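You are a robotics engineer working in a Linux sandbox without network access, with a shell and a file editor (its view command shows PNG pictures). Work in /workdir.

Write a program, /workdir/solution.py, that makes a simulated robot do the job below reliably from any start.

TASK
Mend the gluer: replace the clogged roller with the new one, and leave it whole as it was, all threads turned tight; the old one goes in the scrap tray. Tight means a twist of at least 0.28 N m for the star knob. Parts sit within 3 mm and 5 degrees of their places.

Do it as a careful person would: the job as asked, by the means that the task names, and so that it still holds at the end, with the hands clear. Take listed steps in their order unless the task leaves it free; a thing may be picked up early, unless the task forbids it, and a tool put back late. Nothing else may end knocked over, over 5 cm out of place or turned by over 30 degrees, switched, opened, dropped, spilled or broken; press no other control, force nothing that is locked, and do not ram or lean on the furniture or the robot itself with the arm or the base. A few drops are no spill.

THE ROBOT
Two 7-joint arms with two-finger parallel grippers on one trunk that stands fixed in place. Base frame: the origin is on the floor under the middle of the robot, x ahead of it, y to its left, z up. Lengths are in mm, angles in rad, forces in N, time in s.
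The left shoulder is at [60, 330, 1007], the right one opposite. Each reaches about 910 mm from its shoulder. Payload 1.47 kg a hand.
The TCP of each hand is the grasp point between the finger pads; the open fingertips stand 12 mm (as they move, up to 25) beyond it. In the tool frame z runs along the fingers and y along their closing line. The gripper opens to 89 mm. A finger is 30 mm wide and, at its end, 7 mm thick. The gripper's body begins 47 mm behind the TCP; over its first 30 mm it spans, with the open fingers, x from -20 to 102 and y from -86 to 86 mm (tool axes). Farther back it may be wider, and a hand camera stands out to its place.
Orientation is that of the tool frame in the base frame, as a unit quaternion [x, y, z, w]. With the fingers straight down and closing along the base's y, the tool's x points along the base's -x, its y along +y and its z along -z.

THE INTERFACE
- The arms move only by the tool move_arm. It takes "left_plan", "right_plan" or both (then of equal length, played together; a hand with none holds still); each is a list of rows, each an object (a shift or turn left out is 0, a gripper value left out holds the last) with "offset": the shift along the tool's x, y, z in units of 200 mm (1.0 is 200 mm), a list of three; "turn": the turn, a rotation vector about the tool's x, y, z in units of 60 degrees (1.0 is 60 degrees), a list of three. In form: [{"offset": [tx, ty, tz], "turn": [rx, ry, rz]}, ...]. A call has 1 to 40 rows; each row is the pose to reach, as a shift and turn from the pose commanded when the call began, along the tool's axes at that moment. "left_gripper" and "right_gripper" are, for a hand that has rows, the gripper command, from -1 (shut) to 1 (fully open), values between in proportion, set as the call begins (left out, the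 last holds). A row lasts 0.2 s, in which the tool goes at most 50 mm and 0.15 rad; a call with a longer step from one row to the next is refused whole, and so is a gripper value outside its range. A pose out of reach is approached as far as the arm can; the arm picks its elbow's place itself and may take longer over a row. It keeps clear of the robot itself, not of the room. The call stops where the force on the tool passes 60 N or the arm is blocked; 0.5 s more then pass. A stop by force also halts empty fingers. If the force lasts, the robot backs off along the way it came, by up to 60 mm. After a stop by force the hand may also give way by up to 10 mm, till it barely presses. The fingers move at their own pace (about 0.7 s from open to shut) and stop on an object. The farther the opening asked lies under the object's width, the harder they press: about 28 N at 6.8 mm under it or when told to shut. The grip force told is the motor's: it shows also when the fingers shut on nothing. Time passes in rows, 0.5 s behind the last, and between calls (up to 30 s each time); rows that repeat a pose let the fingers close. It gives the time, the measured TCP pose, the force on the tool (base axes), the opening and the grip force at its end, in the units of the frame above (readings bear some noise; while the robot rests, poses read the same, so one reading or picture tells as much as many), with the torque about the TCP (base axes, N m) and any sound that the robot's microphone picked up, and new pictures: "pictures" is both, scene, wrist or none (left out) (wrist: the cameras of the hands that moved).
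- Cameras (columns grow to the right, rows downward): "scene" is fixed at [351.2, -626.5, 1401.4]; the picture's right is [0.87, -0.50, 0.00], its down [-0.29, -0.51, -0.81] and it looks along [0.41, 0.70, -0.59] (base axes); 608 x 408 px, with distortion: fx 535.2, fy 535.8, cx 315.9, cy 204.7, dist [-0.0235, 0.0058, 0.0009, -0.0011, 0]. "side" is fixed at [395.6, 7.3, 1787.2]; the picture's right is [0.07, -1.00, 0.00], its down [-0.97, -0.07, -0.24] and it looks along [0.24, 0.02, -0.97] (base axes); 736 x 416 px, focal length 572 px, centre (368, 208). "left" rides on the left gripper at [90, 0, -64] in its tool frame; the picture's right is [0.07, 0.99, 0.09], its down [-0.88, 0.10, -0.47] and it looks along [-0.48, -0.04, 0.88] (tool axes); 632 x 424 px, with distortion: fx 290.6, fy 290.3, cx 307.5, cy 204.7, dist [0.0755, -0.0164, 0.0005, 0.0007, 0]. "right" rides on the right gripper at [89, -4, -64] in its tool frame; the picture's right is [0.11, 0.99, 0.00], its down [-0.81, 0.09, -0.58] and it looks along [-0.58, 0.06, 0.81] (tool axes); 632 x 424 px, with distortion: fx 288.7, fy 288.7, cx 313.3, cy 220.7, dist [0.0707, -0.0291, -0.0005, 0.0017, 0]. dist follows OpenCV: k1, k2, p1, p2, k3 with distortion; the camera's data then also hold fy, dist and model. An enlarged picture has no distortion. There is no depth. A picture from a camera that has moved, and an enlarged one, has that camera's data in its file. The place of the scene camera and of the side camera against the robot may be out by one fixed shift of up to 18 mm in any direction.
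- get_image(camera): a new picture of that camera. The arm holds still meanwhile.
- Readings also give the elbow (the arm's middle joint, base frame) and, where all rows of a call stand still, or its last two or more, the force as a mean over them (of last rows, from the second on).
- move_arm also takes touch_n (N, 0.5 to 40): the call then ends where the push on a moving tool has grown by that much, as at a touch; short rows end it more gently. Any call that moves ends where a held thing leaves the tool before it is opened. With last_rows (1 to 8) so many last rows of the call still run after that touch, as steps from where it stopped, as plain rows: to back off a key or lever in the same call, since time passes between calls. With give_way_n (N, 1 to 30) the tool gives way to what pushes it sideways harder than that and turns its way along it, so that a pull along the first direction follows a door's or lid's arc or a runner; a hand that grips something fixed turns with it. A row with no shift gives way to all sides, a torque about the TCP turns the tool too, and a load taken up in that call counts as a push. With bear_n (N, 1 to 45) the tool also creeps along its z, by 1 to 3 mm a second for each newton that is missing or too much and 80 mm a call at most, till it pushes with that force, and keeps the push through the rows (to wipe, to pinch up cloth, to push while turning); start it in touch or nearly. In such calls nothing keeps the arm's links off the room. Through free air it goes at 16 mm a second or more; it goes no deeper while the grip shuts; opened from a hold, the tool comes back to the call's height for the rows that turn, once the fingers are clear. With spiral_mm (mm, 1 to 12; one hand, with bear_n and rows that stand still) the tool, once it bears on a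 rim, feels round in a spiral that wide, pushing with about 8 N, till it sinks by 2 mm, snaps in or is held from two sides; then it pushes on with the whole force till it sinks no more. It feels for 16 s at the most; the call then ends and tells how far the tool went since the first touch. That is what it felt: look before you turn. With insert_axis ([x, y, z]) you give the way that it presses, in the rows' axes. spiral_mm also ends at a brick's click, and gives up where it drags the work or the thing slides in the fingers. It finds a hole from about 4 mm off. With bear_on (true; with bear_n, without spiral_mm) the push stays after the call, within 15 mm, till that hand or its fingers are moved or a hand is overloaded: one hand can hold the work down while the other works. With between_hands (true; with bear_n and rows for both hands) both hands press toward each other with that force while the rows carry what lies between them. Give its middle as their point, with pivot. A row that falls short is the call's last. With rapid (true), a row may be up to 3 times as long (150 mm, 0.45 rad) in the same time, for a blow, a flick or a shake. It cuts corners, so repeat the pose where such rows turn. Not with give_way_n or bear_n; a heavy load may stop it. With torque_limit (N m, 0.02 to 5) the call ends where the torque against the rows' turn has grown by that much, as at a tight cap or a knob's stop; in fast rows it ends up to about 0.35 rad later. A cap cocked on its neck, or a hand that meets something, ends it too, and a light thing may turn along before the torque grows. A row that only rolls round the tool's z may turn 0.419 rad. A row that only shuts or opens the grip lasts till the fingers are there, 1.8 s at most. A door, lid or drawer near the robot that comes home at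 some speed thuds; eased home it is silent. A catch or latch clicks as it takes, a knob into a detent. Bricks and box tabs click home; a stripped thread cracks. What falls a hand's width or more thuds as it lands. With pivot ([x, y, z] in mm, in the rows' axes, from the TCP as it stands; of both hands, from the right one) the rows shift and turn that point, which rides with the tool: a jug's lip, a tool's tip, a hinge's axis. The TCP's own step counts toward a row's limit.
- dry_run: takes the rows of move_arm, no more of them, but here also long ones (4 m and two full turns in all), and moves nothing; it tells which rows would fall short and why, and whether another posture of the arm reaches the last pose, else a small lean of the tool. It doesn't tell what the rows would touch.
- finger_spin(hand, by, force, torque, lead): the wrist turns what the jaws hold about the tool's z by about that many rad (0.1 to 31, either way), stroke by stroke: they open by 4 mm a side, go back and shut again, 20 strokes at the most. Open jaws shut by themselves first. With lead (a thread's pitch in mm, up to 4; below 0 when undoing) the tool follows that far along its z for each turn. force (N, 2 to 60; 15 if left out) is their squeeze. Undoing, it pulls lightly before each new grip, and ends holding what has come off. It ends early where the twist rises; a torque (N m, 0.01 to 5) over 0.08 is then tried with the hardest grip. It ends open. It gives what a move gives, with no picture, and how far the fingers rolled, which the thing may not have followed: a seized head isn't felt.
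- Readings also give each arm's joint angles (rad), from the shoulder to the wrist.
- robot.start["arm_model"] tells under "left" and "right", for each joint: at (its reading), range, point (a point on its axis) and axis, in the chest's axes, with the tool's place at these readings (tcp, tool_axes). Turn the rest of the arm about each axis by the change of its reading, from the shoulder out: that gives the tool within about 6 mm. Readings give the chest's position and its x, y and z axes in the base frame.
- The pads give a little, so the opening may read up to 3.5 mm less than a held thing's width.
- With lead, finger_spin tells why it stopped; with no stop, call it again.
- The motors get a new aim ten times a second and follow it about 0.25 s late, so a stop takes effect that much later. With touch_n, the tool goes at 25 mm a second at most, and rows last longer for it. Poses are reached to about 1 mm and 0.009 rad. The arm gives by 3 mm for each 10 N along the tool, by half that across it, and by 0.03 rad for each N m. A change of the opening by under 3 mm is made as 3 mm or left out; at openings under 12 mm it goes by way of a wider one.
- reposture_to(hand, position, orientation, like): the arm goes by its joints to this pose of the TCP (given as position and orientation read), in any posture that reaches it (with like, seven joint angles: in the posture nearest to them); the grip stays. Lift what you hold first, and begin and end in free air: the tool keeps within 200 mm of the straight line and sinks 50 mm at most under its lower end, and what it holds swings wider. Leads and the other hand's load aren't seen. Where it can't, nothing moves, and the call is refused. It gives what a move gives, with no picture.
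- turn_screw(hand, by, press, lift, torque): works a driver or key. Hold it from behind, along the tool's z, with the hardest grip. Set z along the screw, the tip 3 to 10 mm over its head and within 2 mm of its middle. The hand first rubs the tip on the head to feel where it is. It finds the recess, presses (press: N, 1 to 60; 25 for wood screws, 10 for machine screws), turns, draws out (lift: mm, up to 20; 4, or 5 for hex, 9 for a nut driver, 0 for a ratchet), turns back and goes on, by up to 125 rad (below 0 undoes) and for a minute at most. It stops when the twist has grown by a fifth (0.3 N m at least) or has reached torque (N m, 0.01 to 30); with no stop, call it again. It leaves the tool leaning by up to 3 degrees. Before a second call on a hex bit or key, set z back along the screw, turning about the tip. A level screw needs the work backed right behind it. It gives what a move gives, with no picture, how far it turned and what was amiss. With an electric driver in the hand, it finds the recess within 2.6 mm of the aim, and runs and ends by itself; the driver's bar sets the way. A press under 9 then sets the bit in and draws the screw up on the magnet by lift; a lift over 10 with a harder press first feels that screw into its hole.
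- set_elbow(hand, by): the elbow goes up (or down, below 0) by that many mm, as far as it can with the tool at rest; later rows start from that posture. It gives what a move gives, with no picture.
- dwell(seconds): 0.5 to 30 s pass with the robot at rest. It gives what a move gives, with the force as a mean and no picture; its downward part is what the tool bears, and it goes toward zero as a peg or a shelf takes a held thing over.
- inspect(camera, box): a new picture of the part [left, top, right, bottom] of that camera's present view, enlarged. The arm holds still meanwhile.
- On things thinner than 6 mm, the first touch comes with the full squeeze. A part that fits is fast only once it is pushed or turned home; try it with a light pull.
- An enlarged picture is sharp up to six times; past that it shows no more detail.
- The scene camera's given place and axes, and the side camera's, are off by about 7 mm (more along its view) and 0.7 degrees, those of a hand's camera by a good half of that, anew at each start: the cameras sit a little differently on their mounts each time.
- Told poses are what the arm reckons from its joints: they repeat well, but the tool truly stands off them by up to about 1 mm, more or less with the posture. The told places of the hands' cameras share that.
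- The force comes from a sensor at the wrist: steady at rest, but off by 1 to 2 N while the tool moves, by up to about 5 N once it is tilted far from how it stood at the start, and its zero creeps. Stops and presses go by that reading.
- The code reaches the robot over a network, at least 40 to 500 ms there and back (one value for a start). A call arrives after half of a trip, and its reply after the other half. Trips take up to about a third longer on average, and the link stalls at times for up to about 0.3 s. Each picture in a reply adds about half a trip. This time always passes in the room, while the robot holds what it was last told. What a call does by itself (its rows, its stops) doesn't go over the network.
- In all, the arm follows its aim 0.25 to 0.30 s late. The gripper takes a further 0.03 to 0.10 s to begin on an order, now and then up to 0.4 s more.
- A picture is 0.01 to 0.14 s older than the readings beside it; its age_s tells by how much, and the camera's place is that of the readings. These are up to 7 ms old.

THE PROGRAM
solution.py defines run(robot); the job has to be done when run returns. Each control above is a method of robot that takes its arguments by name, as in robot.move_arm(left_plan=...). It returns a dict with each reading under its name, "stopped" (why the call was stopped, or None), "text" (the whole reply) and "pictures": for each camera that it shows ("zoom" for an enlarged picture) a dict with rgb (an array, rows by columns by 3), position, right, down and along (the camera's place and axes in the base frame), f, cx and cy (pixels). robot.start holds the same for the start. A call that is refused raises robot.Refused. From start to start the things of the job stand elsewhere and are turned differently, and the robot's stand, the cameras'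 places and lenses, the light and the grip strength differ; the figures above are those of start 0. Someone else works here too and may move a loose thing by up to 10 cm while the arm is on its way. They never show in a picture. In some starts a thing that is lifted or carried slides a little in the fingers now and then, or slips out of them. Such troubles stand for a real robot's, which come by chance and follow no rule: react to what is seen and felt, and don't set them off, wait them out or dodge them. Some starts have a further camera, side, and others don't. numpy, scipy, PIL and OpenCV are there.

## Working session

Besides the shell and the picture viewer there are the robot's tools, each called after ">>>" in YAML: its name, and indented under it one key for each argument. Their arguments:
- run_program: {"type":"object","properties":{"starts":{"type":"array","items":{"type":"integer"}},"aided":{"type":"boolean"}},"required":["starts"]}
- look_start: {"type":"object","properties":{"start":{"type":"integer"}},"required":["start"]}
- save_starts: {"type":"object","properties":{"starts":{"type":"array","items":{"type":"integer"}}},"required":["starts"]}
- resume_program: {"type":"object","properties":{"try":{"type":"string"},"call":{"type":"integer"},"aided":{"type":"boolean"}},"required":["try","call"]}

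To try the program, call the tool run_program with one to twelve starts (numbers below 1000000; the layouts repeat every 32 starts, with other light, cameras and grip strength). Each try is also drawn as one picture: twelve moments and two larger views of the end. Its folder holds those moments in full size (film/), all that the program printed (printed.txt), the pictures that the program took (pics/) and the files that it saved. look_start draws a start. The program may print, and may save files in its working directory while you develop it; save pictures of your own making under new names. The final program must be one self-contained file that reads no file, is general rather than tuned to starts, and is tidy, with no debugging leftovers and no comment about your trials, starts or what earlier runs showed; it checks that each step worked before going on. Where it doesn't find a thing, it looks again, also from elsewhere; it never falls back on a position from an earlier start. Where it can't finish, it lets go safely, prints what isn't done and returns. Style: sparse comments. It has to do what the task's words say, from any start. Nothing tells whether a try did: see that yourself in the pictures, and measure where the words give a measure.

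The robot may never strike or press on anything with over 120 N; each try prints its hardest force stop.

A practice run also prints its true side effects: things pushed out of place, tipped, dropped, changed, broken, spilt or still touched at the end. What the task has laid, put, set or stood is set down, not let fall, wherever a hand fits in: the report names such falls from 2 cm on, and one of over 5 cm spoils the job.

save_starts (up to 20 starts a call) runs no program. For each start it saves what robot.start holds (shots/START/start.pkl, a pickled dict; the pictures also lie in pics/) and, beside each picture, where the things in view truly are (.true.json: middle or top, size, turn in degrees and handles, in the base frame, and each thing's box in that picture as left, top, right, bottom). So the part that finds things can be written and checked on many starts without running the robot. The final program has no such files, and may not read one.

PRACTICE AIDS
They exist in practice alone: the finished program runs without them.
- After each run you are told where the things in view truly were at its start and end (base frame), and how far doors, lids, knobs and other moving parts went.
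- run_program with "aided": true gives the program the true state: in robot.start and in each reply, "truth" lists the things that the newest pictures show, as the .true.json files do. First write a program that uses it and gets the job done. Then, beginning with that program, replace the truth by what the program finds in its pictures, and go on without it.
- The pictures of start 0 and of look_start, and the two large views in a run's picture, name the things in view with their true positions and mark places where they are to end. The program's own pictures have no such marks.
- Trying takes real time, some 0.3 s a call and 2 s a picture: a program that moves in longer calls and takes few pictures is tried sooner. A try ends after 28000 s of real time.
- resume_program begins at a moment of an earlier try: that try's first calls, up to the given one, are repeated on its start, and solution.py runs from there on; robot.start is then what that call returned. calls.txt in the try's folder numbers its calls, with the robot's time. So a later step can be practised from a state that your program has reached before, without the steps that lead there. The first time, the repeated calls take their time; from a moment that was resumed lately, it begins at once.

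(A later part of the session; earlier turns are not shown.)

>>> run_program:
  starts: [54,33,34,35,36,37,38,39,40,41,42,43]
  aided: true

```text
start 54: the program ran to its end; ended at 1077 s after 413 calls; force stops 0; side effects: none; picture: runs/030_start54/film.png
truly, at the start (base frame, mm): roller middle [588.0, -465.0, 758.0], turned 23.0 degrees; bearing yoke middle [642.0, -83.0, 812.0], turned -95.0 degrees; star knob middle [684.0, -86.0, 834.0], turned -95.0 degrees; clogged roller middle [621.0, -86.0, 796.0], turned -95.0 degrees; cem scrap top [663.0, 174.0, 734.0], turned -76.0 degrees; roller cradle middle [593.0, -446.0, 748.0], turned -83.0 degrees; scrap tray middle [663.0, 174.0, 748.0], turned -76.0 degrees
truly, at the end (base frame, mm): roller middle [620.0, -86.0, 796.0], turned -95.0 degrees; bearing yoke middle [643.0, -83.0, 812.0], turned -95.0 degrees; star knob middle [684.0, -86.0, 834.0], turned 119.0 degrees; clogged roller middle [665.0, 170.0, 755.0], turned -76.0 degrees; cem scrap top [663.0, 174.0, 734.0], turned -76.0 degrees; roller cradle middle [584.0, -453.0, 748.0], turned -70.0 degrees
The knob is tight at 0.51 N m.
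The gluer is mended.

start 33: the program ran to its end; ended at 871 s after 351 calls; force stops 0; side effects: none; picture: runs/030_start33/film.png
truly, at the start (base frame, mm): roller middle [620.0, -176.0, 772.0], turned -57.0 degrees; bearing yoke middle [632.0, 93.0, 822.0], turned -91.0 degrees; star knob middle [674.0, 93.0, 844.0], turned -91.0 degrees; clogged roller middle [611.0, 88.0, 806.0], turned -91.0 degrees; cem scrap top [698.0, 393.0, 744.0], turned -99.0 degrees; roller cradle middle [621.0, -175.0, 758.0], turned -58.0 degrees
truly, at the end (base frame, mm): roller middle [610.0, 89.0, 806.0], turned -91.0 degrees; bearing yoke middle [633.0, 93.0, 822.0], turned -91.0 degrees; star knob middle [674.0, 93.0, 844.0], turned 88.0 degrees; clogged roller middle [699.0, 388.0, 765.0], turned -99.0 degrees; cem scrap top [698.0, 393.0, 744.0], turned -99.0 degrees; scrap tray middle [698.0, 393.0, 758.0], turned -99.0 degrees; roller cradle middle [621.0, -175.0, 758.0], turned -58.0 degrees
The knob is tight at 0.44 N m.
The gluer is mended.

start 34: the program ran to its end; ended at 910 s after 363 calls; force stops 0; side effects: none; picture: runs/030_start34/film.png
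truly, at the start (base frame, mm): roller middle [702.0, -299.0, 769.0], turned -137.0 degrees; bearing yoke middle [655.0, 69.0, 823.0], turned -88.0 degrees; star knob middle [697.0, 71.0, 845.0], turned -88.0 degrees; clogged roller middle [635.0, 64.0, 807.0], turned -88.0 degrees; cem scrap top [662.0, 372.0, 745.0], turned -94.0 degrees
truly, at the end (base frame, mm): roller middle [635.0, 65.0, 807.0], turned -89.0 degrees; bearing yoke middle [656.0, 70.0, 823.0], turned -88.0 degrees; star knob middle [697.0, 71.0, 845.0], turned -99.0 degrees; clogged roller middle [663.0, 366.0, 766.0], turned -94.0 degrees; cem scrap top [662.0, 372.0, 745.0], turned -94.0 degrees; scrap tray middle [662.0, 372.0, 759.0], turned -94.0 degrees; roller cradle middle [709.0, -292.0, 759.0], turned -36.0 degrees
The knob is tight at 0.47 N m.
The gluer is mended.

start 35: the program ran to its end; ended at 960 s after 341 calls; force stops 0; side effects: none; picture: runs/030_start35/film.png
truly, at the start (base frame, mm): roller middle [744.0, -255.0, 768.0], turned -138.0 degrees; bearing yoke middle [652.0, -1.0, 818.0], turned -86.0 degrees; star knob middle [694.0, 2.0, 841.0], turned -175.0 degrees; clogged roller middle [631.0, -7.0, 802.0], turned -86.0 degrees; cem scrap top [635.0, 266.0, 740.0], turned -121.0 degrees; scrap tray middle [635.0, 266.0, 753.0], turned -121.0 degrees; roller cradle middle [745.0, -256.0, 754.0], turned -138.0 degrees
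truly, at the end (base frame, mm): roller middle [631.0, -6.0, 802.0], turned -86.0 degrees; bearing yoke middle [652.0, -1.0, 818.0], turned -86.0 degrees; star knob middle [694.0, 2.0, 840.0], turned 13.0 degrees; clogged roller middle [631.0, 262.0, 761.0], turned -121.0 degrees; cem scrap top [635.0, 266.0, 740.0], turned -121.0 degrees; scrap tray middle [635.0, 266.0, 753.0], turned -121.0 degrees; roller cradle middle [745.0, -255.0, 754.0], turned -138.0 degrees
The knob is tight at 0.45 N m.
The gluer is mended.

start 36: the program ran to its end; ended at 922 s after 354 calls; force stops 0; side effects: none; picture: runs/030_start36/film.png
truly, at the start (base frame, mm): roller middle [742.0, -137.0, 768.0], turned -60.0 degrees; bearing yoke middle [620.0, 174.0, 818.0], turned -84.0 degrees; star knob middle [662.0, 179.0, 840.0], turned -84.0 degrees; clogged roller middle [600.0, 167.0, 802.0], turned -84.0 degrees; cem scrap top [600.0, 486.0, 740.0], turned -91.0 degrees
truly, at the end (base frame, mm): roller middle [600.0, 166.0, 802.0], turned -84.0 degrees; bearing yoke middle [621.0, 174.0, 818.0], turned -84.0 degrees; star knob middle [662.0, 179.0, 840.0], turned -151.0 degrees; clogged roller middle [601.0, 480.0, 761.0], turned -91.0 degrees; cem scrap top [600.0, 486.0, 740.0], turned -91.0 degrees; scrap tray middle [600.0, 486.0, 754.0], turned -91.0 degrees
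The knob is tight at 0.44 N m.
The gluer is mended.

start 37: the program ran to its end; ended at 1025 s after 375 calls; force stops 0; side effects: none; picture: runs/030_start37/film.png
truly, at the start (base frame, mm): roller middle [760.0, -207.0, 771.0], turned 48.0 degrees; bearing yoke middle [647.0, 83.0, 825.0], turned -87.0 degrees; star knob middle [689.0, 86.0, 847.0], turned 11.0 degrees; clogged roller middle [627.0, 77.0, 809.0], turned -87.0 degrees; cem scrap top [741.0, 303.0, 747.0], turned -62.0 degrees
truly, at the end (base frame, mm): roller middle [627.0, 76.0, 809.0], turned -87.0 degrees; bearing yoke middle [648.0, 83.0, 825.0], turned -87.0 degrees; star knob middle [689.0, 86.0, 847.0], turned 79.0 degrees; clogged roller middle [744.0, 299.0, 768.0], turned -62.0 degrees; cem scrap top [741.0, 303.0, 747.0], turned -62.0 degrees; scrap tray middle [741.0, 303.0, 760.0], turned -62.0 degrees
The knob is tight at 0.46 N m.
The gluer is mended.

start 38: the program ran to its end; ended at 821 s after 332 calls; force stops 0; side effects: none; picture: runs/030_start38/film.png
truly, at the start (base frame, mm): roller middle [627.0, -195.0, 768.0], turned -170.0 degrees; bearing yoke middle [645.0, 143.0, 821.0], turned -87.0 degrees; star knob middle [687.0, 145.0, 845.0], turned 77.0 degrees; clogged roller middle [624.0, 137.0, 805.0], turned -87.0 degrees; cem scrap top [664.0, 374.0, 743.0], turned -69.0 degrees
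truly, at the end (base frame, mm): roller middle [625.0, 138.0, 805.0], turned -87.0 degrees; bearing yoke middle [646.0, 142.0, 821.0], turned -87.0 degrees; star knob middle [687.0, 145.0, 843.0], turned -93.0 degrees; clogged roller middle [667.0, 369.0, 764.0], turned -69.0 degrees; cem scrap top [664.0, 374.0, 743.0], turned -69.0 degrees; scrap tray middle [664.0, 374.0, 757.0], turned -69.0 degrees; roller cradle middle [649.0, -198.0, 757.0], turned -104.0 degrees
The knob is tight at 0.43 N m.
The gluer is mended.

start 39: the program ran to its end; ended at 937 s after 362 calls; force stops 0; side effects: none; picture: runs/030_start39/film.png
truly, at the start (base frame, mm): roller middle [582.0, -174.0, 769.0], turned 154.0 degrees; bearing yoke middle [638.0, 108.0, 823.0], turned -93.0 degrees; star knob middle [680.0, 106.0, 846.0], turned -138.0 degrees; clogged roller middle [617.0, 104.0, 807.0], turned -93.0 degrees; cem scrap top [667.0, 398.0, 745.0], turned -85.0 degrees; roller cradle middle [587.0, -183.0, 759.0], turned -61.0 degrees
truly, at the end (base frame, mm): roller middle [618.0, 105.0, 806.0], turned -93.0 degrees; bearing yoke middle [639.0, 108.0, 823.0], turned -93.0 degrees; star knob middle [680.0, 106.0, 845.0], turned -34.0 degrees; clogged roller middle [669.0, 394.0, 766.0], turned -85.0 degrees; cem scrap top [667.0, 398.0, 745.0], turned -85.0 degrees; scrap tray middle [667.0, 398.0, 758.0], turned -85.0 degrees; roller cradle middle [588.0, -182.0, 759.0], turned -61.0 degrees
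The yoke slipped out of the fingers.
The knob is tight at 0.51 N m.
The gluer is mended.

start 40: the program ran to its end; ended at 837 s after 337 calls; force stops 0; side effects: none; picture: runs/030_start40/film.png
truly, at the start (base frame, mm): roller middle [699.0, -88.0, 759.0], turned -47.0 degrees; bearing yoke middle [605.0, 138.0, 813.0], turned -87.0 degrees; star knob middle [647.0, 140.0, 836.0], turned -11.0 degrees; clogged roller middle [585.0, 132.0, 797.0], turned -87.0 degrees; cem scrap top [669.0, 358.0, 735.0], turned -102.0 degrees; roller cradle middle [721.0, -98.0, 749.0], turned -135.0 degrees
truly, at the end (base frame, mm): roller middle [585.0, 131.0, 797.0], turned -87.0 degrees; bearing yoke middle [606.0, 138.0, 813.0], turned -87.0 degrees; star knob middle [647.0, 140.0, 835.0], turned -30.0 degrees; clogged roller middle [669.0, 352.0, 756.0], turned -102.0 degrees; cem scrap top [669.0, 358.0, 735.0], turned -102.0 degrees; scrap tray middle [669.0, 358.0, 748.0], turned -102.0 degrees
The knob is tight at 0.47 N m.
The gluer is mended.

start 41: the program ran to its end; ended at 1222 s after 481 calls; force stops 0; side effects: none; picture: runs/030_start41/film.png
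truly, at the start (base frame, mm): roller middle [659.0, -281.0, 763.0], turned -147.0 degrees; bearing yoke middle [627.0, -23.0, 817.0], turned -95.0 degrees; star knob middle [668.0, -27.0, 840.0], turned -125.0 degrees; clogged roller middle [605.0, -26.0, 801.0], turned -95.0 degrees; cem scrap top [683.0, 249.0, 739.0], turned -128.0 degrees
truly, at the end (base frame, mm): roller middle [606.0, -26.0, 801.0], turned -95.0 degrees; bearing yoke middle [627.0, -22.0, 817.0], turned -95.0 degrees; star knob middle [668.0, -27.0, 839.0], turned -60.0 degrees; clogged roller middle [680.0, 244.0, 760.0], turned -127.0 degrees; cem scrap top [683.0, 249.0, 739.0], turned -128.0 degrees; roller cradle middle [641.0, -286.0, 753.0], turned -82.0 degrees; scrap tray middle [683.0, 249.0, 752.0], turned -128.0 degrees
The knob slipped out of the fingers.
The knob slipped out of the fingers.
The knob is tight at 0.45 N m.
The gluer is mended.

start 42: the program ran to its end; ended at 900 s after 370 calls; force stops 0; side effects: none; picture: runs/030_start42/film.png
truly, at the start (base frame, mm): roller middle [768.0, -181.0, 775.0], turned 9.0 degrees; bearing yoke middle [637.0, 92.0, 829.0], turned -88.0 degrees; star knob middle [679.0, 93.0, 852.0], turned 142.0 degrees; clogged roller middle [617.0, 86.0, 813.0], turned -88.0 degrees; cem scrap top [603.0, 342.0, 751.0], turned -100.0 degrees
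truly, at the end (base frame, mm): roller middle [616.0, 86.0, 813.0], turned -88.0 degrees; bearing yoke middle [638.0, 91.0, 829.0], turned -88.0 degrees; star knob middle [679.0, 93.0, 851.0], turned 78.0 degrees; clogged roller middle [602.0, 336.0, 772.0], turned -100.0 degrees; cem scrap top [603.0, 342.0, 751.0], turned -100.0 degrees; scrap tray middle [603.0, 342.0, 765.0], turned -100.0 degrees
The knob is tight at 0.49 N m.
The gluer is mended.

start 43: the program ran to its end; ended at 947 s after 382 calls; force stops 0; side effects: none; picture: runs/030_start43/film.png
truly, at the start (base frame, mm): roller middle [663.0, -267.0, 764.0], turned 160.0 degrees; bearing yoke middle [637.0, 63.0, 818.0], turned -90.0 degrees; star knob middle [679.0, 63.0, 840.0], turned -90.0 degrees; clogged roller middle [616.0, 58.0, 802.0], turned -90.0 degrees; cem scrap top [647.0, 279.0, 740.0], turned -88.0 degrees; scrap tray middle [647.0, 279.0, 754.0], turned -88.0 degrees; roller cradle middle [667.0, -282.0, 754.0], turned -108.0 degrees
truly, at the end (base frame, mm): roller middle [616.0, 57.0, 802.0], turned -90.0 degrees; bearing yoke middle [637.0, 63.0, 818.0], turned -90.0 degrees; star knob middle [679.0, 63.0, 840.0], turned -102.0 degrees; clogged roller middle [650.0, 272.0, 761.0], turned -88.0 degrees; cem scrap top [647.0, 279.0, 740.0], turned -88.0 degrees; roller cradle middle [664.0, -289.0, 754.0], turned -108.0 degrees; scrap tray middle [647.0, 279.0, 754.0], turned -88.0 degrees
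The new roller slipped out of the fingers.
The knob is tight at 0.53 N m.
The gluer is mended.
```

```bash
cd /workdir; ls runs/030_start54; cat moved.py; X='turn_knob|follow|spot .* True' ./E 030_start54 fit_new yoke_on; X='turn_knob|follow|spot .* True' ./E 030_start41 knob_off yoke_off;  X='turn_knob|follow|spot .* True' ./E 030_start41 knob_on check; X='turn_knob|follow|spot .* True' ./E 030_start43 fit_new yoke_on
```

```text
calls.txt
film
film.png
log.txt
pics
printed.txt
solution.py
states.pkl
views.pkl
import pickle,sys,glob,numpy as np
for run in sorted(glob.glob('runs/%s*'%sys.argv[1])):
    D=pickle.load(open(run+'/views.pkl','rb')); o=[]
    for name in ('scrap tray','roller cradle','leaflet'):
        last=None
        for d in D:
            t=d['truth'].get(name)
            if t:
                if last and np.linalg.norm(np.subtract(t['centre'],last[1]))>6: o.append('%s %d-%d %.0f'%(name[-4:],last[0],d['n'],np.linalg.norm(np.subtract(t['centre'],last[1]))))
                last=(d['n'],t['centre'])
    if o: print(run[5:],*o,sep=' | ')
 ===== fit_new_roller after call 191
  grasp new [11, -20, 11]), 'rel 8 lean 8 aside 10 clash 3 strain 8') cpu 10.7
195  grasp new [0., -40, 12]), 'rel 0 lean 0 aside 0 clash 0 strain -0') cpu 11.1
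199  grasp new [-6.1, 10, 15]), 'rel 16 lean 16 aside -10 clash 9 strain 16') cpu 11.3
209  grasp new [0., 40, 12]), 'rel 0 lean 0 aside 0 clash 0 strain -0') cpu 12.1
213  grasp new [-8.1, 19, 14]), 'rel 8 lean 8 aside -10 clash 0 strain 8')
229  search new yaw 108 tilt 0.2 ERR [-0.1 0.1 0.3] -1.1 (tilt 15) G [-15 -397 -53] [0.75, 0.84] cpu 12.2
229  grasp new [-0., 40, 12]), 'rel 0 lean 0 aside 0 clash 0 strain 0') cpu 12.9
237  pick new True [0.92]
237  place new [46, -509, -61]), (35.0))
239  insp new hold [-40 0.7 12] yaw 120 tilt 0.3 ERR [0.1 1. -0.1] -0.3 (tilt 15) [0.84]
244  grasp new [0., 0., 12]), 'rel 0 lean 1 aside 0 clash 0 strain -2')
252  pick new True [0.85, 0.81]
255  insp new hold [0.4 0.8 12] yaw -6.0 tilt 1.4 ERR [0.5 0.3 0.2] -1.0 (tilt 15) [0.78]
260 ===== yoke_on after call 260
 ===== knob_off after call 50
  place yoke [129, -431, -74]), (35.968998))
132  insp knob hold [0.3 0.4 17] yaw 86 tilt 1.3 ERR [0.9 -0.9 -2.1] -0.4 (tilt 0) [0.84]
132  place knob [-22, -375, -68]), (31.984499))
135  insp knob hold [-0.1 0.3 17] yaw 45 tilt 0.1 ERR [-0.3 -1.3 -1.9] -0.6 (tilt 1) [0.83]
140 ===== yoke_off after call 140
 ===== knob_on after call 226
  grasp knob [0., 0., 17]), 'rel 0 lean 0 aside 0 clash 0 strain -2')
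234  pick knob True [0.89, 0.82]
235 557 r carry<start_thread<knob_on [1.6 -240 6.6] r242 l0 s475 w 0.0 f [-0.5 0.4 -0.1] tq -0.06 -0.08 0.01 stopped in row 15 (right): the held t
253  search knob yaw -10 tilt 54 ERR [0. -1.2 -2.] -1.3 (tilt 55) G [-100 -271 -65] [0.75]
253  grasp knob [11, -6.5, 16]), 'rel 55 lean 1 aside 0 clash 0 strain -1')
261  pick knob True [0.95, 0.9]
261  place knob [-22, -375, -68]), (31.984499))
262 645 r carry<park<fetch [-57 -340 -2.7] r101 l34 s326 w 0.0 f [-0.2 0.5 -0.2] tq -0.08 0.02 -0.04 stopped in row 16 (right): the held thing l
280  search knob yaw -42 tilt 178 ERR [-0.3 -0.7 -1.9] -0.3 (tilt 180) G [-80 -472 -68] [0.78]
280  grasp knob [-5.3, -3.1, -31]), 'rel 145 lean 34 aside 0 clash 0 strain 49')
286  pick knob True [0.81, 0.86]
286  place knob [-6.6, -389, -61]), (35.0))
289  insp knob hold [12 0.4 30] yaw -55 tilt 86 ERR [0.5 -1. -2.2] -2.8 (tilt 86) [0.98]
311  search knob yaw -59 tilt 90 ERR [-0.6 -0.6 -1.6] 0.8 (tilt 90) G [-8.6 -388 -63] [0.79]
311  grasp knob [9.5, -5.5, 8.9]), 'rel 80 lean 11 aside 0 clash 0 strain 19')
318  pick knob True [0.89, 0.84]
318  place knob [-6.3, -404, -65]), (39.9535))
320  insp knob hold [-6.1 0.5 11] yaw -119 tilt 20 ERR [0.5 -1.6 -2.2] 3.0 (tilt 20) [0.91]
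342  search knob yaw -2.0 tilt 1.0 ERR [-1.3 -0.7 -2.8] 0.0 (tilt 0) G [-13 -409 -69] [0.78]
342  grasp knob [0., 0., 17]), 'rel 0 lean 1 aside 0 clash 0 strain -1')
348  pick knob True [0.92, 0.78]
351  insp knob hold [0.6 0.5 16] yaw -33 tilt 1.6 ERR [0.2 -0.7 -2.3] -0.9 (tilt 1) [0.83]
474 ===== check after call 474
 ===== fit_new_roller after call 193
  grasp new [5., 0., 12]), 'rel 0 lean 0 aside -5 clash 0 strain 2')
201  pick new True [0.83, 0.72]
202 501 r carry<insert<put_back [11 -191 31] r149 l0 s550 w 0.0 f [0.3 0.1 -0.1] tq -0.03 0.06 0.01 stopped in row 20 (right): the held thing 
212  search new yaw 140 tilt 0.1 ERR [-1.3 0.1 0.8] -1.2 (tilt 140) G [62 -232 -60] [0.71, 0.91] cpu 10.2
212  grasp new [0., 0., 12]), 'rel 0 lean 0 aside 0 clash 0 strain 1')
219  pick new True [0.84, 0.87]
222  insp new hold [1.3 0.4 11] yaw -1.5 tilt 1.7 ERR [-0.2 1.3 0.5] -1.5 (tilt 140) [0.84]
228 ===== yoke_on after call 228
```

>>> run_program:
  starts: [44,45,46,47,48,49,50,51,52,53,55,56]
  aided: true

```text
start 44: the program ran to its end; ended at 897 s after 328 calls; force stops 0; side effects: none; picture: runs/031_start44/film.png
truly, at the start (base frame, mm): roller middle [722.0, -222.0, 761.0], turned -160.0 degrees; bearing yoke middle [628.0, 57.0, 815.0], turned -87.0 degrees; star knob middle [670.0, 59.0, 839.0], turned -118.0 degrees; clogged roller middle [607.0, 51.0, 799.0], turned -87.0 degrees; cem scrap top [636.0, 320.0, 737.0], turned -63.0 degrees; scrap tray middle [636.0, 320.0, 750.0], turned -63.0 degrees
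truly, at the end (base frame, mm): roller middle [607.0, 50.0, 799.0], turned -87.0 degrees; bearing yoke middle [628.0, 56.0, 815.0], turned -87.0 degrees; star knob middle [670.0, 59.0, 837.0], turned -45.0 degrees; clogged roller middle [639.0, 315.0, 758.0], turned -62.0 degrees; cem scrap top [636.0, 320.0, 737.0], turned -63.0 degrees; scrap tray middle [636.0, 320.0, 750.0], turned -63.0 degrees; roller cradle middle [725.0, -237.0, 751.0], turned -37.0 degrees
The knob is tight at 0.45 N m.
The gluer is mended.

start 45: the program ran to its end; ended at 959 s after 357 calls; force stops 0; side effects: none; picture: runs/031_start45/film.png
truly, at the start (base frame, mm): roller middle [739.0, -153.0, 765.0], turned -47.0 degrees; bearing yoke middle [696.0, 123.0, 818.0], turned -89.0 degrees; star knob middle [738.0, 124.0, 842.0], turned -54.0 degrees; clogged roller middle [675.0, 117.0, 802.0], turned -89.0 degrees; cem scrap top [743.0, 348.0, 740.0], turned -89.0 degrees
truly, at the end (base frame, mm): roller middle [676.0, 117.0, 802.0], turned -89.0 degrees; bearing yoke middle [696.0, 123.0, 818.0], turned -89.0 degrees; star knob middle [738.0, 124.0, 840.0], turned 11.0 degrees; clogged roller middle [743.0, 342.0, 761.0], turned -89.0 degrees; cem scrap top [744.0, 348.0, 740.0], turned -89.0 degrees; scrap tray middle [744.0, 348.0, 754.0], turned -89.0 degrees
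The knob is tight at 0.50 N m.
The gluer is mended.

start 46: the program ran to its end; ended at 987 s after 380 calls; force stops 0; side effects: none; picture: runs/031_start46/film.png
truly, at the start (base frame, mm): roller middle [775.0, -208.0, 773.0], turned -72.0 degrees; bearing yoke middle [643.0, 16.0, 823.0], turned -89.0 degrees; star knob middle [685.0, 17.0, 845.0], turned 21.0 degrees; clogged roller middle [622.0, 11.0, 807.0], turned -89.0 degrees; cem scrap top [635.0, 258.0, 745.0], turned -100.0 degrees
truly, at the end (base frame, mm): roller middle [622.0, 9.0, 807.0], turned -89.0 degrees; bearing yoke middle [643.0, 16.0, 823.0], turned -89.0 degrees; star knob middle [685.0, 17.0, 845.0], turned -115.0 degrees; clogged roller middle [634.0, 252.0, 766.0], turned -99.0 degrees; cem scrap top [636.0, 258.0, 745.0], turned -100.0 degrees; scrap tray middle [636.0, 258.0, 759.0], turned -100.0 degrees
The yoke slipped out of the fingers.
The knob is tight at 0.44 N m.
The gluer is mended.

start 47: the program ran to its end; ended at 992 s after 366 calls; force stops 0; side effects: none; picture: runs/031_start47/film.png
truly, at the start (base frame, mm): roller middle [760.0, -367.0, 775.0], turned -43.0 degrees; bearing yoke middle [659.0, -29.0, 829.0], turned -88.0 degrees; star knob middle [701.0, -28.0, 852.0], turned 40.0 degrees; clogged roller middle [639.0, -35.0, 813.0], turned -88.0 degrees; cem scrap top [636.0, 239.0, 751.0], turned -104.0 degrees
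truly, at the end (base frame, mm): roller middle [638.0, -36.0, 812.0], turned -88.0 degrees; bearing yoke middle [659.0, -30.0, 829.0], turned -88.0 degrees; star knob middle [701.0, -28.0, 851.0], turned 2.0 degrees; clogged roller middle [637.0, 233.0, 772.0], turned -104.0 degrees; cem scrap top [636.0, 239.0, 751.0], turned -104.0 degrees; roller cradle middle [758.0, -364.0, 765.0], turned -101.0 degrees; scrap tray middle [636.0, 239.0, 764.0], turned -104.0 degrees
The knob is tight at 0.60 N m.
The gluer is mended.

start 48: the program ran to its end; ended at 885 s after 349 calls; force stops 0; side effects: none; picture: runs/031_start48/film.png
truly, at the start (base frame, mm): roller middle [586.0, -372.0, 773.0], turned 3.0 degrees; bearing yoke middle [623.0, -54.0, 826.0], turned -93.0 degrees; star knob middle [665.0, -56.0, 849.0], turned -135.0 degrees; clogged roller middle [602.0, -57.0, 810.0], turned -93.0 degrees; cem scrap top [613.0, 193.0, 748.0], turned -104.0 degrees; scrap tray middle [613.0, 193.0, 762.0], turned -104.0 degrees
truly, at the end (base frame, mm): roller middle [602.0, -58.0, 810.0], turned -93.0 degrees; bearing yoke middle [623.0, -53.0, 826.0], turned -93.0 degrees; star knob middle [665.0, -56.0, 848.0], turned -57.0 degrees; clogged roller middle [612.0, 188.0, 769.0], turned -104.0 degrees; cem scrap top [613.0, 193.0, 748.0], turned -104.0 degrees; roller cradle middle [578.0, -378.0, 762.0], turned -111.0 degrees; scrap tray middle [613.0, 193.0, 762.0], turned -104.0 degrees
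The knob is tight at 0.44 N m.
The gluer is mended.

start 49: the program ran to its end; ended at 995 s after 387 calls; force stops 0; side effects: none; picture: runs/031_start49/film.png
truly, at the start (base frame, mm): roller middle [753.0, -404.0, 768.0], turned -174.0 degrees; bearing yoke middle [683.0, -51.0, 822.0], turned -92.0 degrees; star knob middle [725.0, -53.0, 844.0], turned -92.0 degrees; clogged roller middle [661.0, -56.0, 806.0], turned -92.0 degrees; cem scrap top [758.0, 222.0, 744.0], turned -68.0 degrees
truly, at the end (base frame, mm): roller middle [662.0, -56.0, 806.0], turned -92.0 degrees; bearing yoke middle [683.0, -51.0, 822.0], turned -92.0 degrees; star knob middle [725.0, -53.0, 844.0], turned -120.0 degrees; clogged roller middle [757.0, 218.0, 765.0], turned -68.0 degrees; cem scrap top [758.0, 222.0, 744.0], turned -68.0 degrees; roller cradle middle [763.0, -407.0, 758.0], turned -46.0 degrees; scrap tray middle [758.0, 222.0, 757.0], turned -68.0 degrees
The yoke slipped out of the fingers.
The knob is tight at 0.45 N m.
The gluer is mended.

start 50: the program ran to its end; ended at 865 s after 340 calls; force stops 0; side effects: none; picture: runs/031_start50/film.png
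truly, at the start (base frame, mm): roller middle [776.0, -325.0, 762.0], turned -126.0 degrees; bearing yoke middle [660.0, -10.0, 815.0], turned -94.0 degrees; star knob middle [702.0, -14.0, 838.0], turned -121.0 degrees; clogged roller middle [639.0, -14.0, 799.0], turned -94.0 degrees; cem scrap top [762.0, 236.0, 737.0], turned -132.0 degrees; scrap tray middle [762.0, 236.0, 751.0], turned -132.0 degrees
truly, at the end (base frame, mm): roller middle [639.0, -13.0, 799.0], turned -94.0 degrees; bearing yoke middle [661.0, -11.0, 815.0], turned -94.0 degrees; star knob middle [702.0, -14.0, 837.0], turned -110.0 degrees; clogged roller middle [760.0, 231.0, 758.0], turned -132.0 degrees; cem scrap top [762.0, 236.0, 737.0], turned -132.0 degrees; roller cradle middle [771.0, -335.0, 751.0], turned -81.0 degrees; scrap tray middle [762.0, 236.0, 751.0], turned -132.0 degrees
The knob is tight at 0.46 N m.
The gluer is mended.

start 51: the program ran to its end; ended at 1088 s after 392 calls; force stops 0; side effects: none; picture: runs/031_start51/film.png
truly, at the start (base frame, mm): roller middle [763.0, -91.0, 772.0], turned -65.0 degrees; bearing yoke middle [652.0, 146.0, 825.0], turned -84.0 degrees; star knob middle [694.0, 151.0, 848.0], turned 21.0 degrees; clogged roller middle [632.0, 139.0, 809.0], turned -84.0 degrees; cem scrap top [683.0, 371.0, 747.0], turned -65.0 degrees; scrap tray middle [683.0, 371.0, 761.0], turned -65.0 degrees
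truly, at the end (base frame, mm): roller middle [632.0, 139.0, 809.0], turned -84.0 degrees; bearing yoke middle [652.0, 146.0, 825.0], turned -84.0 degrees; star knob middle [694.0, 151.0, 847.0], turned 19.0 degrees; clogged roller middle [687.0, 365.0, 768.0], turned -65.0 degrees; cem scrap top [683.0, 371.0, 747.0], turned -65.0 degrees; scrap tray middle [683.0, 371.0, 761.0], turned -65.0 degrees
The knob is tight at 0.50 N m.
The gluer is mended.

start 52: the program ran to its end; ended at 1070 s after 427 calls; force stops 0; side effects: none; picture: runs/031_start52/film.png
truly, at the start (base frame, mm): roller middle [657.0, -139.0, 775.0], turned 26.0 degrees; bearing yoke middle [604.0, 198.0, 829.0], turned -83.0 degrees; star knob middle [645.0, 203.0, 851.0], turned -83.0 degrees; clogged roller middle [583.0, 190.0, 813.0], turned -83.0 degrees; cem scrap top [543.0, 428.0, 751.0], turned -72.0 degrees; scrap tray middle [543.0, 428.0, 765.0], turned -72.0 degrees; roller cradle middle [668.0, -108.0, 765.0], turned -65.0 degrees
truly, at the end (base frame, mm): roller middle [584.0, 191.0, 813.0], turned -83.0 degrees; bearing yoke middle [604.0, 197.0, 829.0], turned -84.0 degrees; star knob middle [645.0, 203.0, 851.0], turned 141.0 degrees; clogged roller middle [545.0, 422.0, 772.0], turned -71.0 degrees; cem scrap top [543.0, 428.0, 751.0], turned -72.0 degrees; scrap tray middle [543.0, 428.0, 765.0], turned -72.0 degrees; leaflet middle [864.0, 276.0, 880.0], turned -94.0 degrees
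The yoke slipped out of the fingers.
The new roller slipped out of the fingers.
The knob is tight at 0.50 N m.
The gluer is mended.

start 53: the program ran to its end; ended at 1004 s after 374 calls; force stops 0; side effects: none; picture: runs/031_start53/film.png
truly, at the start (base frame, mm): roller middle [731.0, -123.0, 776.0], turned 30.0 degrees; bearing yoke middle [625.0, 103.0, 830.0], turned -85.0 degrees; star knob middle [666.0, 107.0, 854.0], turned 73.0 degrees; clogged roller middle [604.0, 96.0, 814.0], turned -85.0 degrees; cem scrap top [625.0, 334.0, 752.0], turned -91.0 degrees; scrap tray middle [625.0, 334.0, 765.0], turned -91.0 degrees
truly, at the end (base frame, mm): roller middle [604.0, 97.0, 814.0], turned -84.0 degrees; bearing yoke middle [625.0, 103.0, 830.0], turned -85.0 degrees; star knob middle [666.0, 107.0, 852.0], turned -96.0 degrees; clogged roller middle [626.0, 328.0, 773.0], turned -90.0 degrees; cem scrap top [625.0, 334.0, 752.0], turned -91.0 degrees; scrap tray middle [625.0, 334.0, 765.0], turned -91.0 degrees
The yoke slipped out of the fingers.
The yoke slipped out of the fingers.
The knob is tight at 0.44 N m.
The gluer is mended.

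start 55: the program ran to its end; ended at 858 s after 347 calls; force stops 0; side effects: none; picture: runs/031_start55/film.png
truly, at the start (base frame, mm): roller middle [581.0, -261.0, 768.0], turned -84.0 degrees; bearing yoke middle [623.0, 41.0, 819.0], turned -87.0 degrees; star knob middle [665.0, 43.0, 841.0], turned -87.0 degrees; clogged roller middle [602.0, 35.0, 803.0], turned -87.0 degrees; cem scrap top [620.0, 268.0, 741.0], turned -63.0 degrees; scrap tray middle [620.0, 268.0, 754.0], turned -63.0 degrees; roller cradle middle [583.0, -261.0, 755.0], turned -84.0 degrees
truly, at the end (base frame, mm): roller middle [602.0, 35.0, 802.0], turned -87.0 degrees; bearing yoke middle [623.0, 41.0, 819.0], turned -87.0 degrees; star knob middle [665.0, 43.0, 841.0], turned 141.0 degrees; clogged roller middle [622.0, 263.0, 762.0], turned -63.0 degrees; cem scrap top [620.0, 268.0, 741.0], turned -63.0 degrees; scrap tray middle [620.0, 268.0, 754.0], turned -63.0 degrees; roller cradle middle [582.0, -261.0, 755.0], turned -84.0 degrees
The knob is tight at 0.45 N m.
The gluer is mended.

start 56: the program ran to its end; ended at 875 s after 365 calls; force stops 0; side effects: none; picture: runs/031_start56/film.png
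truly, at the start (base frame, mm): roller middle [628.0, -213.0, 763.0], turned -13.0 degrees; bearing yoke middle [631.0, 165.0, 816.0], turned -87.0 degrees; star knob middle [673.0, 167.0, 839.0], turned 85.0 degrees; clogged roller middle [611.0, 158.0, 800.0], turned -87.0 degrees; cem scrap top [659.0, 430.0, 738.0], turned -58.0 degrees; roller cradle middle [651.0, -197.0, 752.0], turned -81.0 degrees
truly, at the end (base frame, mm): roller middle [611.0, 159.0, 800.0], turned -87.0 degrees; bearing yoke middle [631.0, 164.0, 816.0], turned -86.0 degrees; star knob middle [673.0, 167.0, 838.0], turned 23.0 degrees; clogged roller middle [663.0, 426.0, 759.0], turned -58.0 degrees; cem scrap top [659.0, 430.0, 738.0], turned -58.0 degrees; scrap tray middle [659.0, 430.0, 752.0], turned -58.0 degrees; roller cradle middle [651.0, -197.0, 752.0], turned -81.0 degrees
The knob is tight at 0.58 N m.
The gluer is mended.
```

```bash
cd /workdir; ./L 030_start54 fit_new | sed -n 2,32p | cut -c1-140; for s in 51 52 53; do echo == $s; X='turn_knob|follow|spot .* True|=====|place|insp|pick .* True|calibrate' W=130 ./E 031_start$s knob_off; done
```

```text
 >> grasp new roller (array([11.7, -20. , 11.2]), 'rel 8 lean 8 aside 10 clash 3 strain 8') cpu 10.7
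192 501.8 l travel<retire<use [-105.8 636.4 141.1] r310 l0 s529 w 88.7 f [0.2 0.3 -0.8] tq -0.04 0.05 0.00
193 504.7 r travel<pick<fetch [-14.1 -360.8 34.6] r326 l8 s457 w 49.9 f [0.1 0.3 -0.5] tq -0.05 0.03 0.01
194 506.1 r travel<pick<fetch [-13.2 -360.9 12.2] r326 l8 s455 w 56.8 f [0.2 -0.2 -0.4] tq 0.01 0.04 0.01
195 507.0 r look<pick<fetch [-13.2 -360.9 12.2] r326 l8 s455 w 56.8 f [0.1 -0.4 -0.4] tq 0.03 0.01 0.01
 >> spot new roller True at [583.2 -466.4 758.] yaw -67.9 tilt 0.3 ERR [-0.2 0.5 -0.] 179.1 (tilt 15 age 0) [0.92] cpu 0.0
 >> grasp new roller (array([0. , -40. , 12.8]), 'rel 0 lean 0 aside 0 clash 0 strain -0') cpu 11.1
196 519.2 r travel<pick<fetch [-13. -360.7 35.2] r326 l8 s458 w 56.8 f [0. -0.4 0.] tq 0.04 0.02 0.01
197 520.3 r travel<pick<fetch [-55.9 -406.1 35.1] r321 l0 s441 w 56.8 f [0. 0.3 -0.6] tq -0.06 0.01 0.01
198 521.1 r travel<pick<fetch [-55.6 -407.3 13.7] r321 l0 s440 w 56.8 f [-0.1 0. 0.] tq -0.02 0.00 0.00
199 522.0 r look<pick<fetch [-55.8 -406.8 13.3] r321 l0 s440 w 56.8 f [0. 0. -0.1] tq -0.02 -0.01 0.00
 >> spot new roller True at [583.9 -467.4 758.4] yaw 112.1 tilt 0.4 ERR [0.5 -0.5 0.4] -0.9 (tilt 15 age 0) [0.85] cpu 0.0
 >> grasp new roller (array([-6.1, 10. , 15.]), 'rel 16 lean 16 aside -10 clash 9 strain 16') cpu 11.3
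200 534.4 r travel<pick<fetch [-56.2 -407. 35.1] r321 l0 s443 w 56.8 f [0.3 0. -0.4] tq -0.01 0.05 -0.01
201 535.6 r travel<pick<fetch [-32.9 -386.1 35.5] r323 l16 s421 w 56.8 f [0.3 -0.6 -0.2] tq 0.02 0.06 -0.01
202 536.5 r travel<pick<fetch [-32.1 -385.4 14.2] r323 l16 s420 w 56.8 f [0.2 -0.1 0.] tq 0.00 0.02 0.02
203 537.4 r look<pick<fetch [-32.5 -385.4 14.1] r323 l16 s419 w 56.8 f [0.3 -0.2 -0.1] tq -0.02 0.06 0.00
 >> spot new roller True at [583.8 -466.7 758.2] yaw 112.1 tilt 0.1 ERR [0.4 0.2 0.2] -0.9 (tilt 15 age 0) [0.86] cpu 0.0
204 538.4 r travel<pick<fetch [-30.7 -388.4 -2.7] r323 l16 s419 w 56.8 f [0.4 0. -0.2] tq -0.02 0.07 0.00
205 542.3 r lower<pick<fetch [-25.8 -398. -38.8] r322 l16 s423 w 56.8 f [0.1 -0.2 -0.2] tq -0.01 0.04 0.01
206 543.2 r look<pick<fetch [-25.8 -397.9 -38.8] r322 l16 s423 w 56.8 f [0.2 -0.2 -0.2] tq 0.01 0.04 0.01
207 549.5 r shut<close_on<pick [-25.1 -398. -38.] r322 l16 s423 w 52.5 f [0.1 -0.7 2.4] tq 0.02 0.07 -0.11
208 551.0 r release<close_on<pick [-25.4 -397.9 -38.8] r322 l16 s425 w 59.2 f [0.1 -0.5 0.4] tq 0.01 0.04 0.01
209 552.5 r pick<fetch<put_back [-31.6 -386.7 4.1] r323 l16 s418 w 59.2 f [0.2 0.4 -0.1] tq -0.07 0.05 -0.01
 >> grasp new roller (array([0. , 40. , 12.8]), 'rel 0 lean 0 aside 0 clash 0 strain -0') cpu 12.1
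210 565.4 r travel<pick<fetch [-31.5 -386.9 35.] r323 l16 s422 w 59.2 f [0.6 -0.2 -0.4] tq -0.01 0.10 -0.02
211 566.7 r travel<pick<fetch [-54.7 -405.7 35.2] r321 l0 s442 w 59.2 f [0.9 0.2 -0.1] tq -0.03 0.14 -0.01
212 568.1 r travel<pick<fetch [-55.4 -407.3 14.] r320 l0 s439 w 56.3 f [0.2 0. 0.] tq -0.02 0.04 0.00
213 569.0 r look<pick<fetch [-55.2 -407.4 14.1] r320 l0 s439 w 56.3 f [0.1 0. -0.2] tq 0.01 0.05 0.00
 >> spot new roller True at [585. -473.3 758.3] yaw 108.9 tilt 0.3 ERR [0.7 -0.6 0.3] -1.1 (tilt 15 age 0) [0.83] cpu 0.0
 >> grasp new roller (array([-8.1, 19.6, 14.]), 'rel 8 lean 8 aside -10 clash 0 strain 8') cpu 9.4
== 51
152  grasp yoke [42, 0., 18]), 'rel 0 lean 0 aside 0 clash 0 strain -0')
168  grasp old [0., 0., 12]), 'rel 0 lean 0 aside 0 clash 0 strain -0')
191  search old yaw 25 tilt 0.9 ERR [0.1 -1. 0.3] 0.3 (tilt 3) G [59 218 -57] [0.94,
191  grasp new [2.8, 9.6, 16]), 'rel 28 lean 28 aside 10 clash 4 strain 87')
209  grasp yoke [42, -0., 18]), 'rel 0 lean 0 aside 0 clash 0 strain -2')
229  grasp knob [0., 0., 17]), 'rel 0 lean 0 aside 0 clash 0 strain -2')
233  spot knob False yaw 29 tilt 0.2 ERR [-64 -59 -0.] 5.9 (tilt 0) [0.0]
250  search knob yaw 24 tilt 0.2 ERR [0.6 -1.6 -0.4] 0.3 (tilt 0) G [195 441 -68] [0.95]
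250  grasp knob [-3.9, 0., 17]), 'rel 20 lean 20 aside 0 clash 0 strain 23')
392 calls 392 pictures 56 sim 1087 real 988
== 52
155  grasp yoke [42, 0., 18]), 'rel 0 lean 0 aside 0 clash 0 strain -0')
174  search yoke yaw 10 tilt 6.4 ERR [0.2 -1.3 0.1] 1.0 (tilt 6) G [0.8 -2.2 6.7] [0.89, 1.0] cpu 6.
174  grasp yoke [42, 0., 18]), 'rel 0 lean 6 aside 0 clash 0 strain 6')
190  grasp old [0., 0., 12]), 'rel 0 lean 0 aside 0 clash 0 strain -0')
214  search old yaw 19 tilt 0.6 ERR [-0.2 -1.2 0.3] 0.5 (tilt 2) G [-31 234 -57] [0
214  grasp new [0., 20, 12]), 'rel 0 lean 0 aside 0 clash 0 strain 3')
229  grasp new [0., -0.4, 12]), 'rel 2 lean 2 aside 0 clash 0 strain 1')
249  search new yaw 136 tilt 0.8 ERR [0.2 0.3 0.2] 0.5 (tilt 10) G [-12 -525 -60] [0.6
249  grasp new [-0., -0.4, 12]), 'rel 2 lean 1 aside 0 clash 0 strain -0')
268  grasp yoke [42, -0., 18]), 'rel 0 lean 0 aside 0 clash 0 strain -1')
287  grasp knob [0., 0., 17]), 'rel 0 lean 0 aside 0 clash 0 strain -0')
427 calls 427 pictures 62 sim 1069 real 976
== 53
131  grasp yoke [42, 0., 18]), 'rel 0 lean 0 aside 0 clash 0 strain -0')
152  search yoke yaw 0.5 tilt 0.4 ERR [0.1 0.1 1.8] 0.5 (tilt 0) G [-17 453 -73] [0.86, 0.93] cp
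152  grasp yoke [42, 0., 18]), 'rel 0 lean 0 aside 0 clash 0 strain 0')
167  grasp old [0., 0., 12]), 'rel 0 lean 0 aside 0 clash 0 strain -0')
191  search old yaw 0.6 tilt 0.7 ERR [-0.2 -0.1 0.8] 0.6 (tilt 2) G [26 228 -57] [0.9
191  grasp new [0., 0., 12]), 'rel 0 lean 0 aside 0 clash 0 strain 63')
206  grasp yoke [42, 0., 18]), 'rel 0 lean 0 aside 0 clash 0 strain -0')
228  search yoke yaw 1.4 tilt 0.1 ERR [-0.1 -0.5 1.5] 0.4 (tilt 0) G [-13 448 -73] [0.9, 0.93] c
228  grasp yoke [42, 0., 18]), 'rel 0 lean 0 aside 0 clash 0 strain -0')
246  grasp knob [-0., -0., 17]), 'rel 0 lean 0 aside 0 clash 0 strain -1')
374 calls 374 pictures 59 sim 1003 real 900
```

>>> run_program:
  starts: [64,121,58,59,60,93,62,63]
  aided: true

```text
start 64: the program ran to its end; ended at 851 s after 353 calls; force stops 0; side effects: none; picture: runs/032_start64/film.png
truly, at the start (base frame, mm): roller middle [696.0, -246.0, 768.0], turned -38.0 degrees; bearing yoke middle [635.0, 66.0, 822.0], turned -94.0 degrees; star knob middle [677.0, 63.0, 845.0], turned -130.0 degrees; clogged roller middle [614.0, 63.0, 806.0], turned -94.0 degrees; cem scrap top [660.0, 325.0, 744.0], turned -105.0 degrees
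truly, at the end (base frame, mm): roller middle [615.0, 64.0, 806.0], turned -94.0 degrees; bearing yoke middle [636.0, 67.0, 822.0], turned -94.0 degrees; star knob middle [677.0, 63.0, 844.0], turned -45.0 degrees; clogged roller middle [658.0, 319.0, 765.0], turned -105.0 degrees; cem scrap top [660.0, 325.0, 744.0], turned -105.0 degrees; scrap tray middle [660.0, 325.0, 758.0], turned -105.0 degrees; roller cradle middle [689.0, -247.0, 758.0], turned -95.0 degrees
The knob is tight at 0.52 N m.
The gluer is mended.

start 121: the program ran to its end; ended at 930 s after 389 calls; force stops 0; side effects: none; picture: runs/032_start121/film.png
truly, at the start (base frame, mm): roller middle [794.0, -59.0, 759.0], turned 48.0 degrees; bearing yoke middle [645.0, 171.0, 813.0], turned -86.0 degrees; star knob middle [687.0, 174.0, 837.0], turned 145.0 degrees; clogged roller middle [625.0, 165.0, 797.0], turned -86.0 degrees; cem scrap top [727.0, 444.0, 735.0], turned -74.0 degrees
truly, at the end (base frame, mm): roller middle [625.0, 165.0, 797.0], turned -86.0 degrees; bearing yoke middle [646.0, 170.0, 813.0], turned -86.0 degrees; star knob middle [687.0, 174.0, 835.0], turned 84.0 degrees; clogged roller middle [727.0, 441.0, 756.0], turned -74.0 degrees; cem scrap top [727.0, 444.0, 735.0], turned -74.0 degrees; scrap tray middle [727.0, 444.0, 749.0], turned -74.0 degrees
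The yoke slipped out of the fingers.
The new roller slipped out of the fingers.
The knob is tight at 0.56 N m.
The gluer is mended.

start 58: the program ran to its end; ended at 1011 s after 388 calls; force stops 0; side effects: none; picture: runs/032_start58/film.png
truly, at the start (base frame, mm): roller middle [757.0, -237.0, 772.0], turned 118.0 degrees; bearing yoke middle [661.0, -7.0, 826.0], turned -96.0 degrees; star knob middle [702.0, -12.0, 848.0], turned -96.0 degrees; clogged roller middle [639.0, -10.0, 810.0], turned -96.0 degrees; cem scrap top [682.0, 280.0, 748.0], turned -100.0 degrees; roller cradle middle [744.0, -257.0, 762.0], turned -130.0 degrees
truly, at the end (base frame, mm): roller middle [639.0, -11.0, 810.0], turned -96.0 degrees; bearing yoke middle [661.0, -7.0, 826.0], turned -97.0 degrees; star knob middle [702.0, -12.0, 848.0], turned -172.0 degrees; clogged roller middle [681.0, 274.0, 769.0], turned -100.0 degrees; cem scrap top [682.0, 280.0, 748.0], turned -100.0 degrees; scrap tray middle [682.0, 280.0, 761.0], turned -100.0 degrees; roller cradle middle [738.0, -261.0, 762.0], turned -130.0 degrees
The knob is tight at 0.45 N m.
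The gluer is mended.

start 59: the program ran to its end; ended at 887 s after 361 calls; force stops 0; side effects: none; picture: runs/032_start59/film.png
truly, at the start (base frame, mm): roller middle [597.0, -79.0, 776.0], turned 13.0 degrees; bearing yoke middle [603.0, 185.0, 830.0], turned -85.0 degrees; star knob middle [645.0, 188.0, 853.0], turned -117.0 degrees; clogged roller middle [582.0, 178.0, 814.0], turned -85.0 degrees; cem scrap top [686.0, 448.0, 752.0], turned -81.0 degrees; roller cradle middle [613.0, -83.0, 766.0], turned -67.0 degrees
truly, at the end (base frame, mm): roller middle [583.0, 179.0, 814.0], turned -85.0 degrees; bearing yoke middle [603.0, 184.0, 830.0], turned -85.0 degrees; star knob middle [645.0, 188.0, 852.0], turned -150.0 degrees; clogged roller middle [687.0, 444.0, 773.0], turned -81.0 degrees; cem scrap top [686.0, 448.0, 752.0], turned -81.0 degrees; scrap tray middle [686.0, 448.0, 766.0], turned -81.0 degrees
The knob is tight at 0.44 N m.
The gluer is mended.

start 60: the program ran to its end; ended at 923 s after 359 calls; force stops 0; side effects: none; picture: runs/032_start60/film.png
truly, at the start (base frame, mm): roller middle [542.0, -363.0, 781.0], turned -86.0 degrees; bearing yoke middle [634.0, -104.0, 831.0], turned -96.0 degrees; star knob middle [676.0, -108.0, 853.0], turned -96.0 degrees; clogged roller middle [613.0, -107.0, 815.0], turned -96.0 degrees; cem scrap top [636.0, 184.0, 753.0], turned -103.0 degrees; roller cradle middle [543.0, -363.0, 767.0], turned -86.0 degrees; scrap tray middle [636.0, 184.0, 766.0], turned -103.0 degrees
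truly, at the end (base frame, mm): roller middle [613.0, -107.0, 815.0], turned -96.0 degrees; bearing yoke middle [635.0, -103.0, 831.0], turned -96.0 degrees; star knob middle [676.0, -108.0, 853.0], turned 64.0 degrees; clogged roller middle [634.0, 180.0, 774.0], turned -102.0 degrees; cem scrap top [636.0, 184.0, 753.0], turned -103.0 degrees; roller cradle middle [543.0, -363.0, 767.0], turned -86.0 degrees; scrap tray middle [636.0, 184.0, 766.0], turned -103.0 degrees
The knob is tight at 0.44 N m.
The gluer is mended.

start 93: the program ran to its end; ended at 950 s after 357 calls; force stops 0; side effects: none; picture: runs/032_start93/film.png
truly, at the start (base frame, mm): roller middle [757.0, -62.0, 758.0], turned -161.0 degrees; bearing yoke middle [635.0, 186.0, 812.0], turned -83.0 degrees; star knob middle [676.0, 191.0, 835.0], turned 107.0 degrees; clogged roller middle [614.0, 179.0, 796.0], turned -83.0 degrees; cem scrap top [574.0, 460.0, 734.0], turned -76.0 degrees
truly, at the end (base frame, mm): roller middle [615.0, 179.0, 796.0], turned -83.0 degrees; bearing yoke middle [635.0, 187.0, 812.0], turned -83.0 degrees; star knob middle [676.0, 191.0, 834.0], turned -148.0 degrees; clogged roller middle [574.0, 455.0, 755.0], turned -76.0 degrees; cem scrap top [574.0, 460.0, 734.0], turned -76.0 degrees; scrap tray middle [574.0, 460.0, 748.0], turned -76.0 degrees
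The knob is tight at 0.48 N m.
The gluer is mended.

start 62: the program ran to its end; ended at 873 s after 357 calls; force stops 0; side effects: none; picture: runs/032_start62/film.png
truly, at the start (base frame, mm): roller middle [724.0, -230.0, 780.0], turned -141.0 degrees; bearing yoke middle [648.0, 21.0, 830.0], turned -89.0 degrees; star knob middle [690.0, 22.0, 853.0], turned 163.0 degrees; clogged roller middle [627.0, 15.0, 814.0], turned -89.0 degrees; cem scrap top [649.0, 282.0, 752.0], turned -89.0 degrees
truly, at the end (base frame, mm): roller middle [627.0, 16.0, 814.0], turned -89.0 degrees; bearing yoke middle [648.0, 21.0, 830.0], turned -89.0 degrees; star knob middle [690.0, 22.0, 852.0], turned -101.0 degrees; clogged roller middle [650.0, 276.0, 773.0], turned -89.0 degrees; cem scrap top [649.0, 282.0, 752.0], turned -89.0 degrees; scrap tray middle [649.0, 282.0, 766.0], turned -89.0 degrees; roller cradle middle [725.0, -231.0, 766.0], turned -141.0 degrees
The knob is tight at 0.51 N m.
The gluer is mended.

start 63: the program ran to its end; ended at 889 s after 372 calls; force stops 0; side effects: none; picture: runs/032_start63/film.png
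truly, at the start (base frame, mm): roller middle [570.0, -314.0, 773.0], turned -137.0 degrees; bearing yoke middle [621.0, -70.0, 823.0], turned -94.0 degrees; star knob middle [663.0, -73.0, 846.0], turned 123.0 degrees; clogged roller middle [599.0, -74.0, 807.0], turned -94.0 degrees; cem scrap top [596.0, 201.0, 745.0], turned -93.0 degrees; scrap tray middle [596.0, 201.0, 759.0], turned -93.0 degrees
truly, at the end (base frame, mm): roller middle [599.0, -73.0, 807.0], turned -93.0 degrees; bearing yoke middle [621.0, -70.0, 823.0], turned -94.0 degrees; star knob middle [663.0, -73.0, 845.0], turned 179.0 degrees; clogged roller middle [590.0, 197.0, 766.0], turned -92.0 degrees; cem scrap top [596.0, 201.0, 745.0], turned -93.0 degrees; roller cradle middle [571.0, -315.0, 759.0], turned -137.0 degrees; scrap tray middle [596.0, 201.0, 759.0], turned -93.0 degrees; sealed gear oil tin middle [970.0, -642.0, 806.0], turned -41.0 degrees
The clogged roller slipped out of the fingers.
The knob is tight at 0.45 N m.
The gluer is mended.
```

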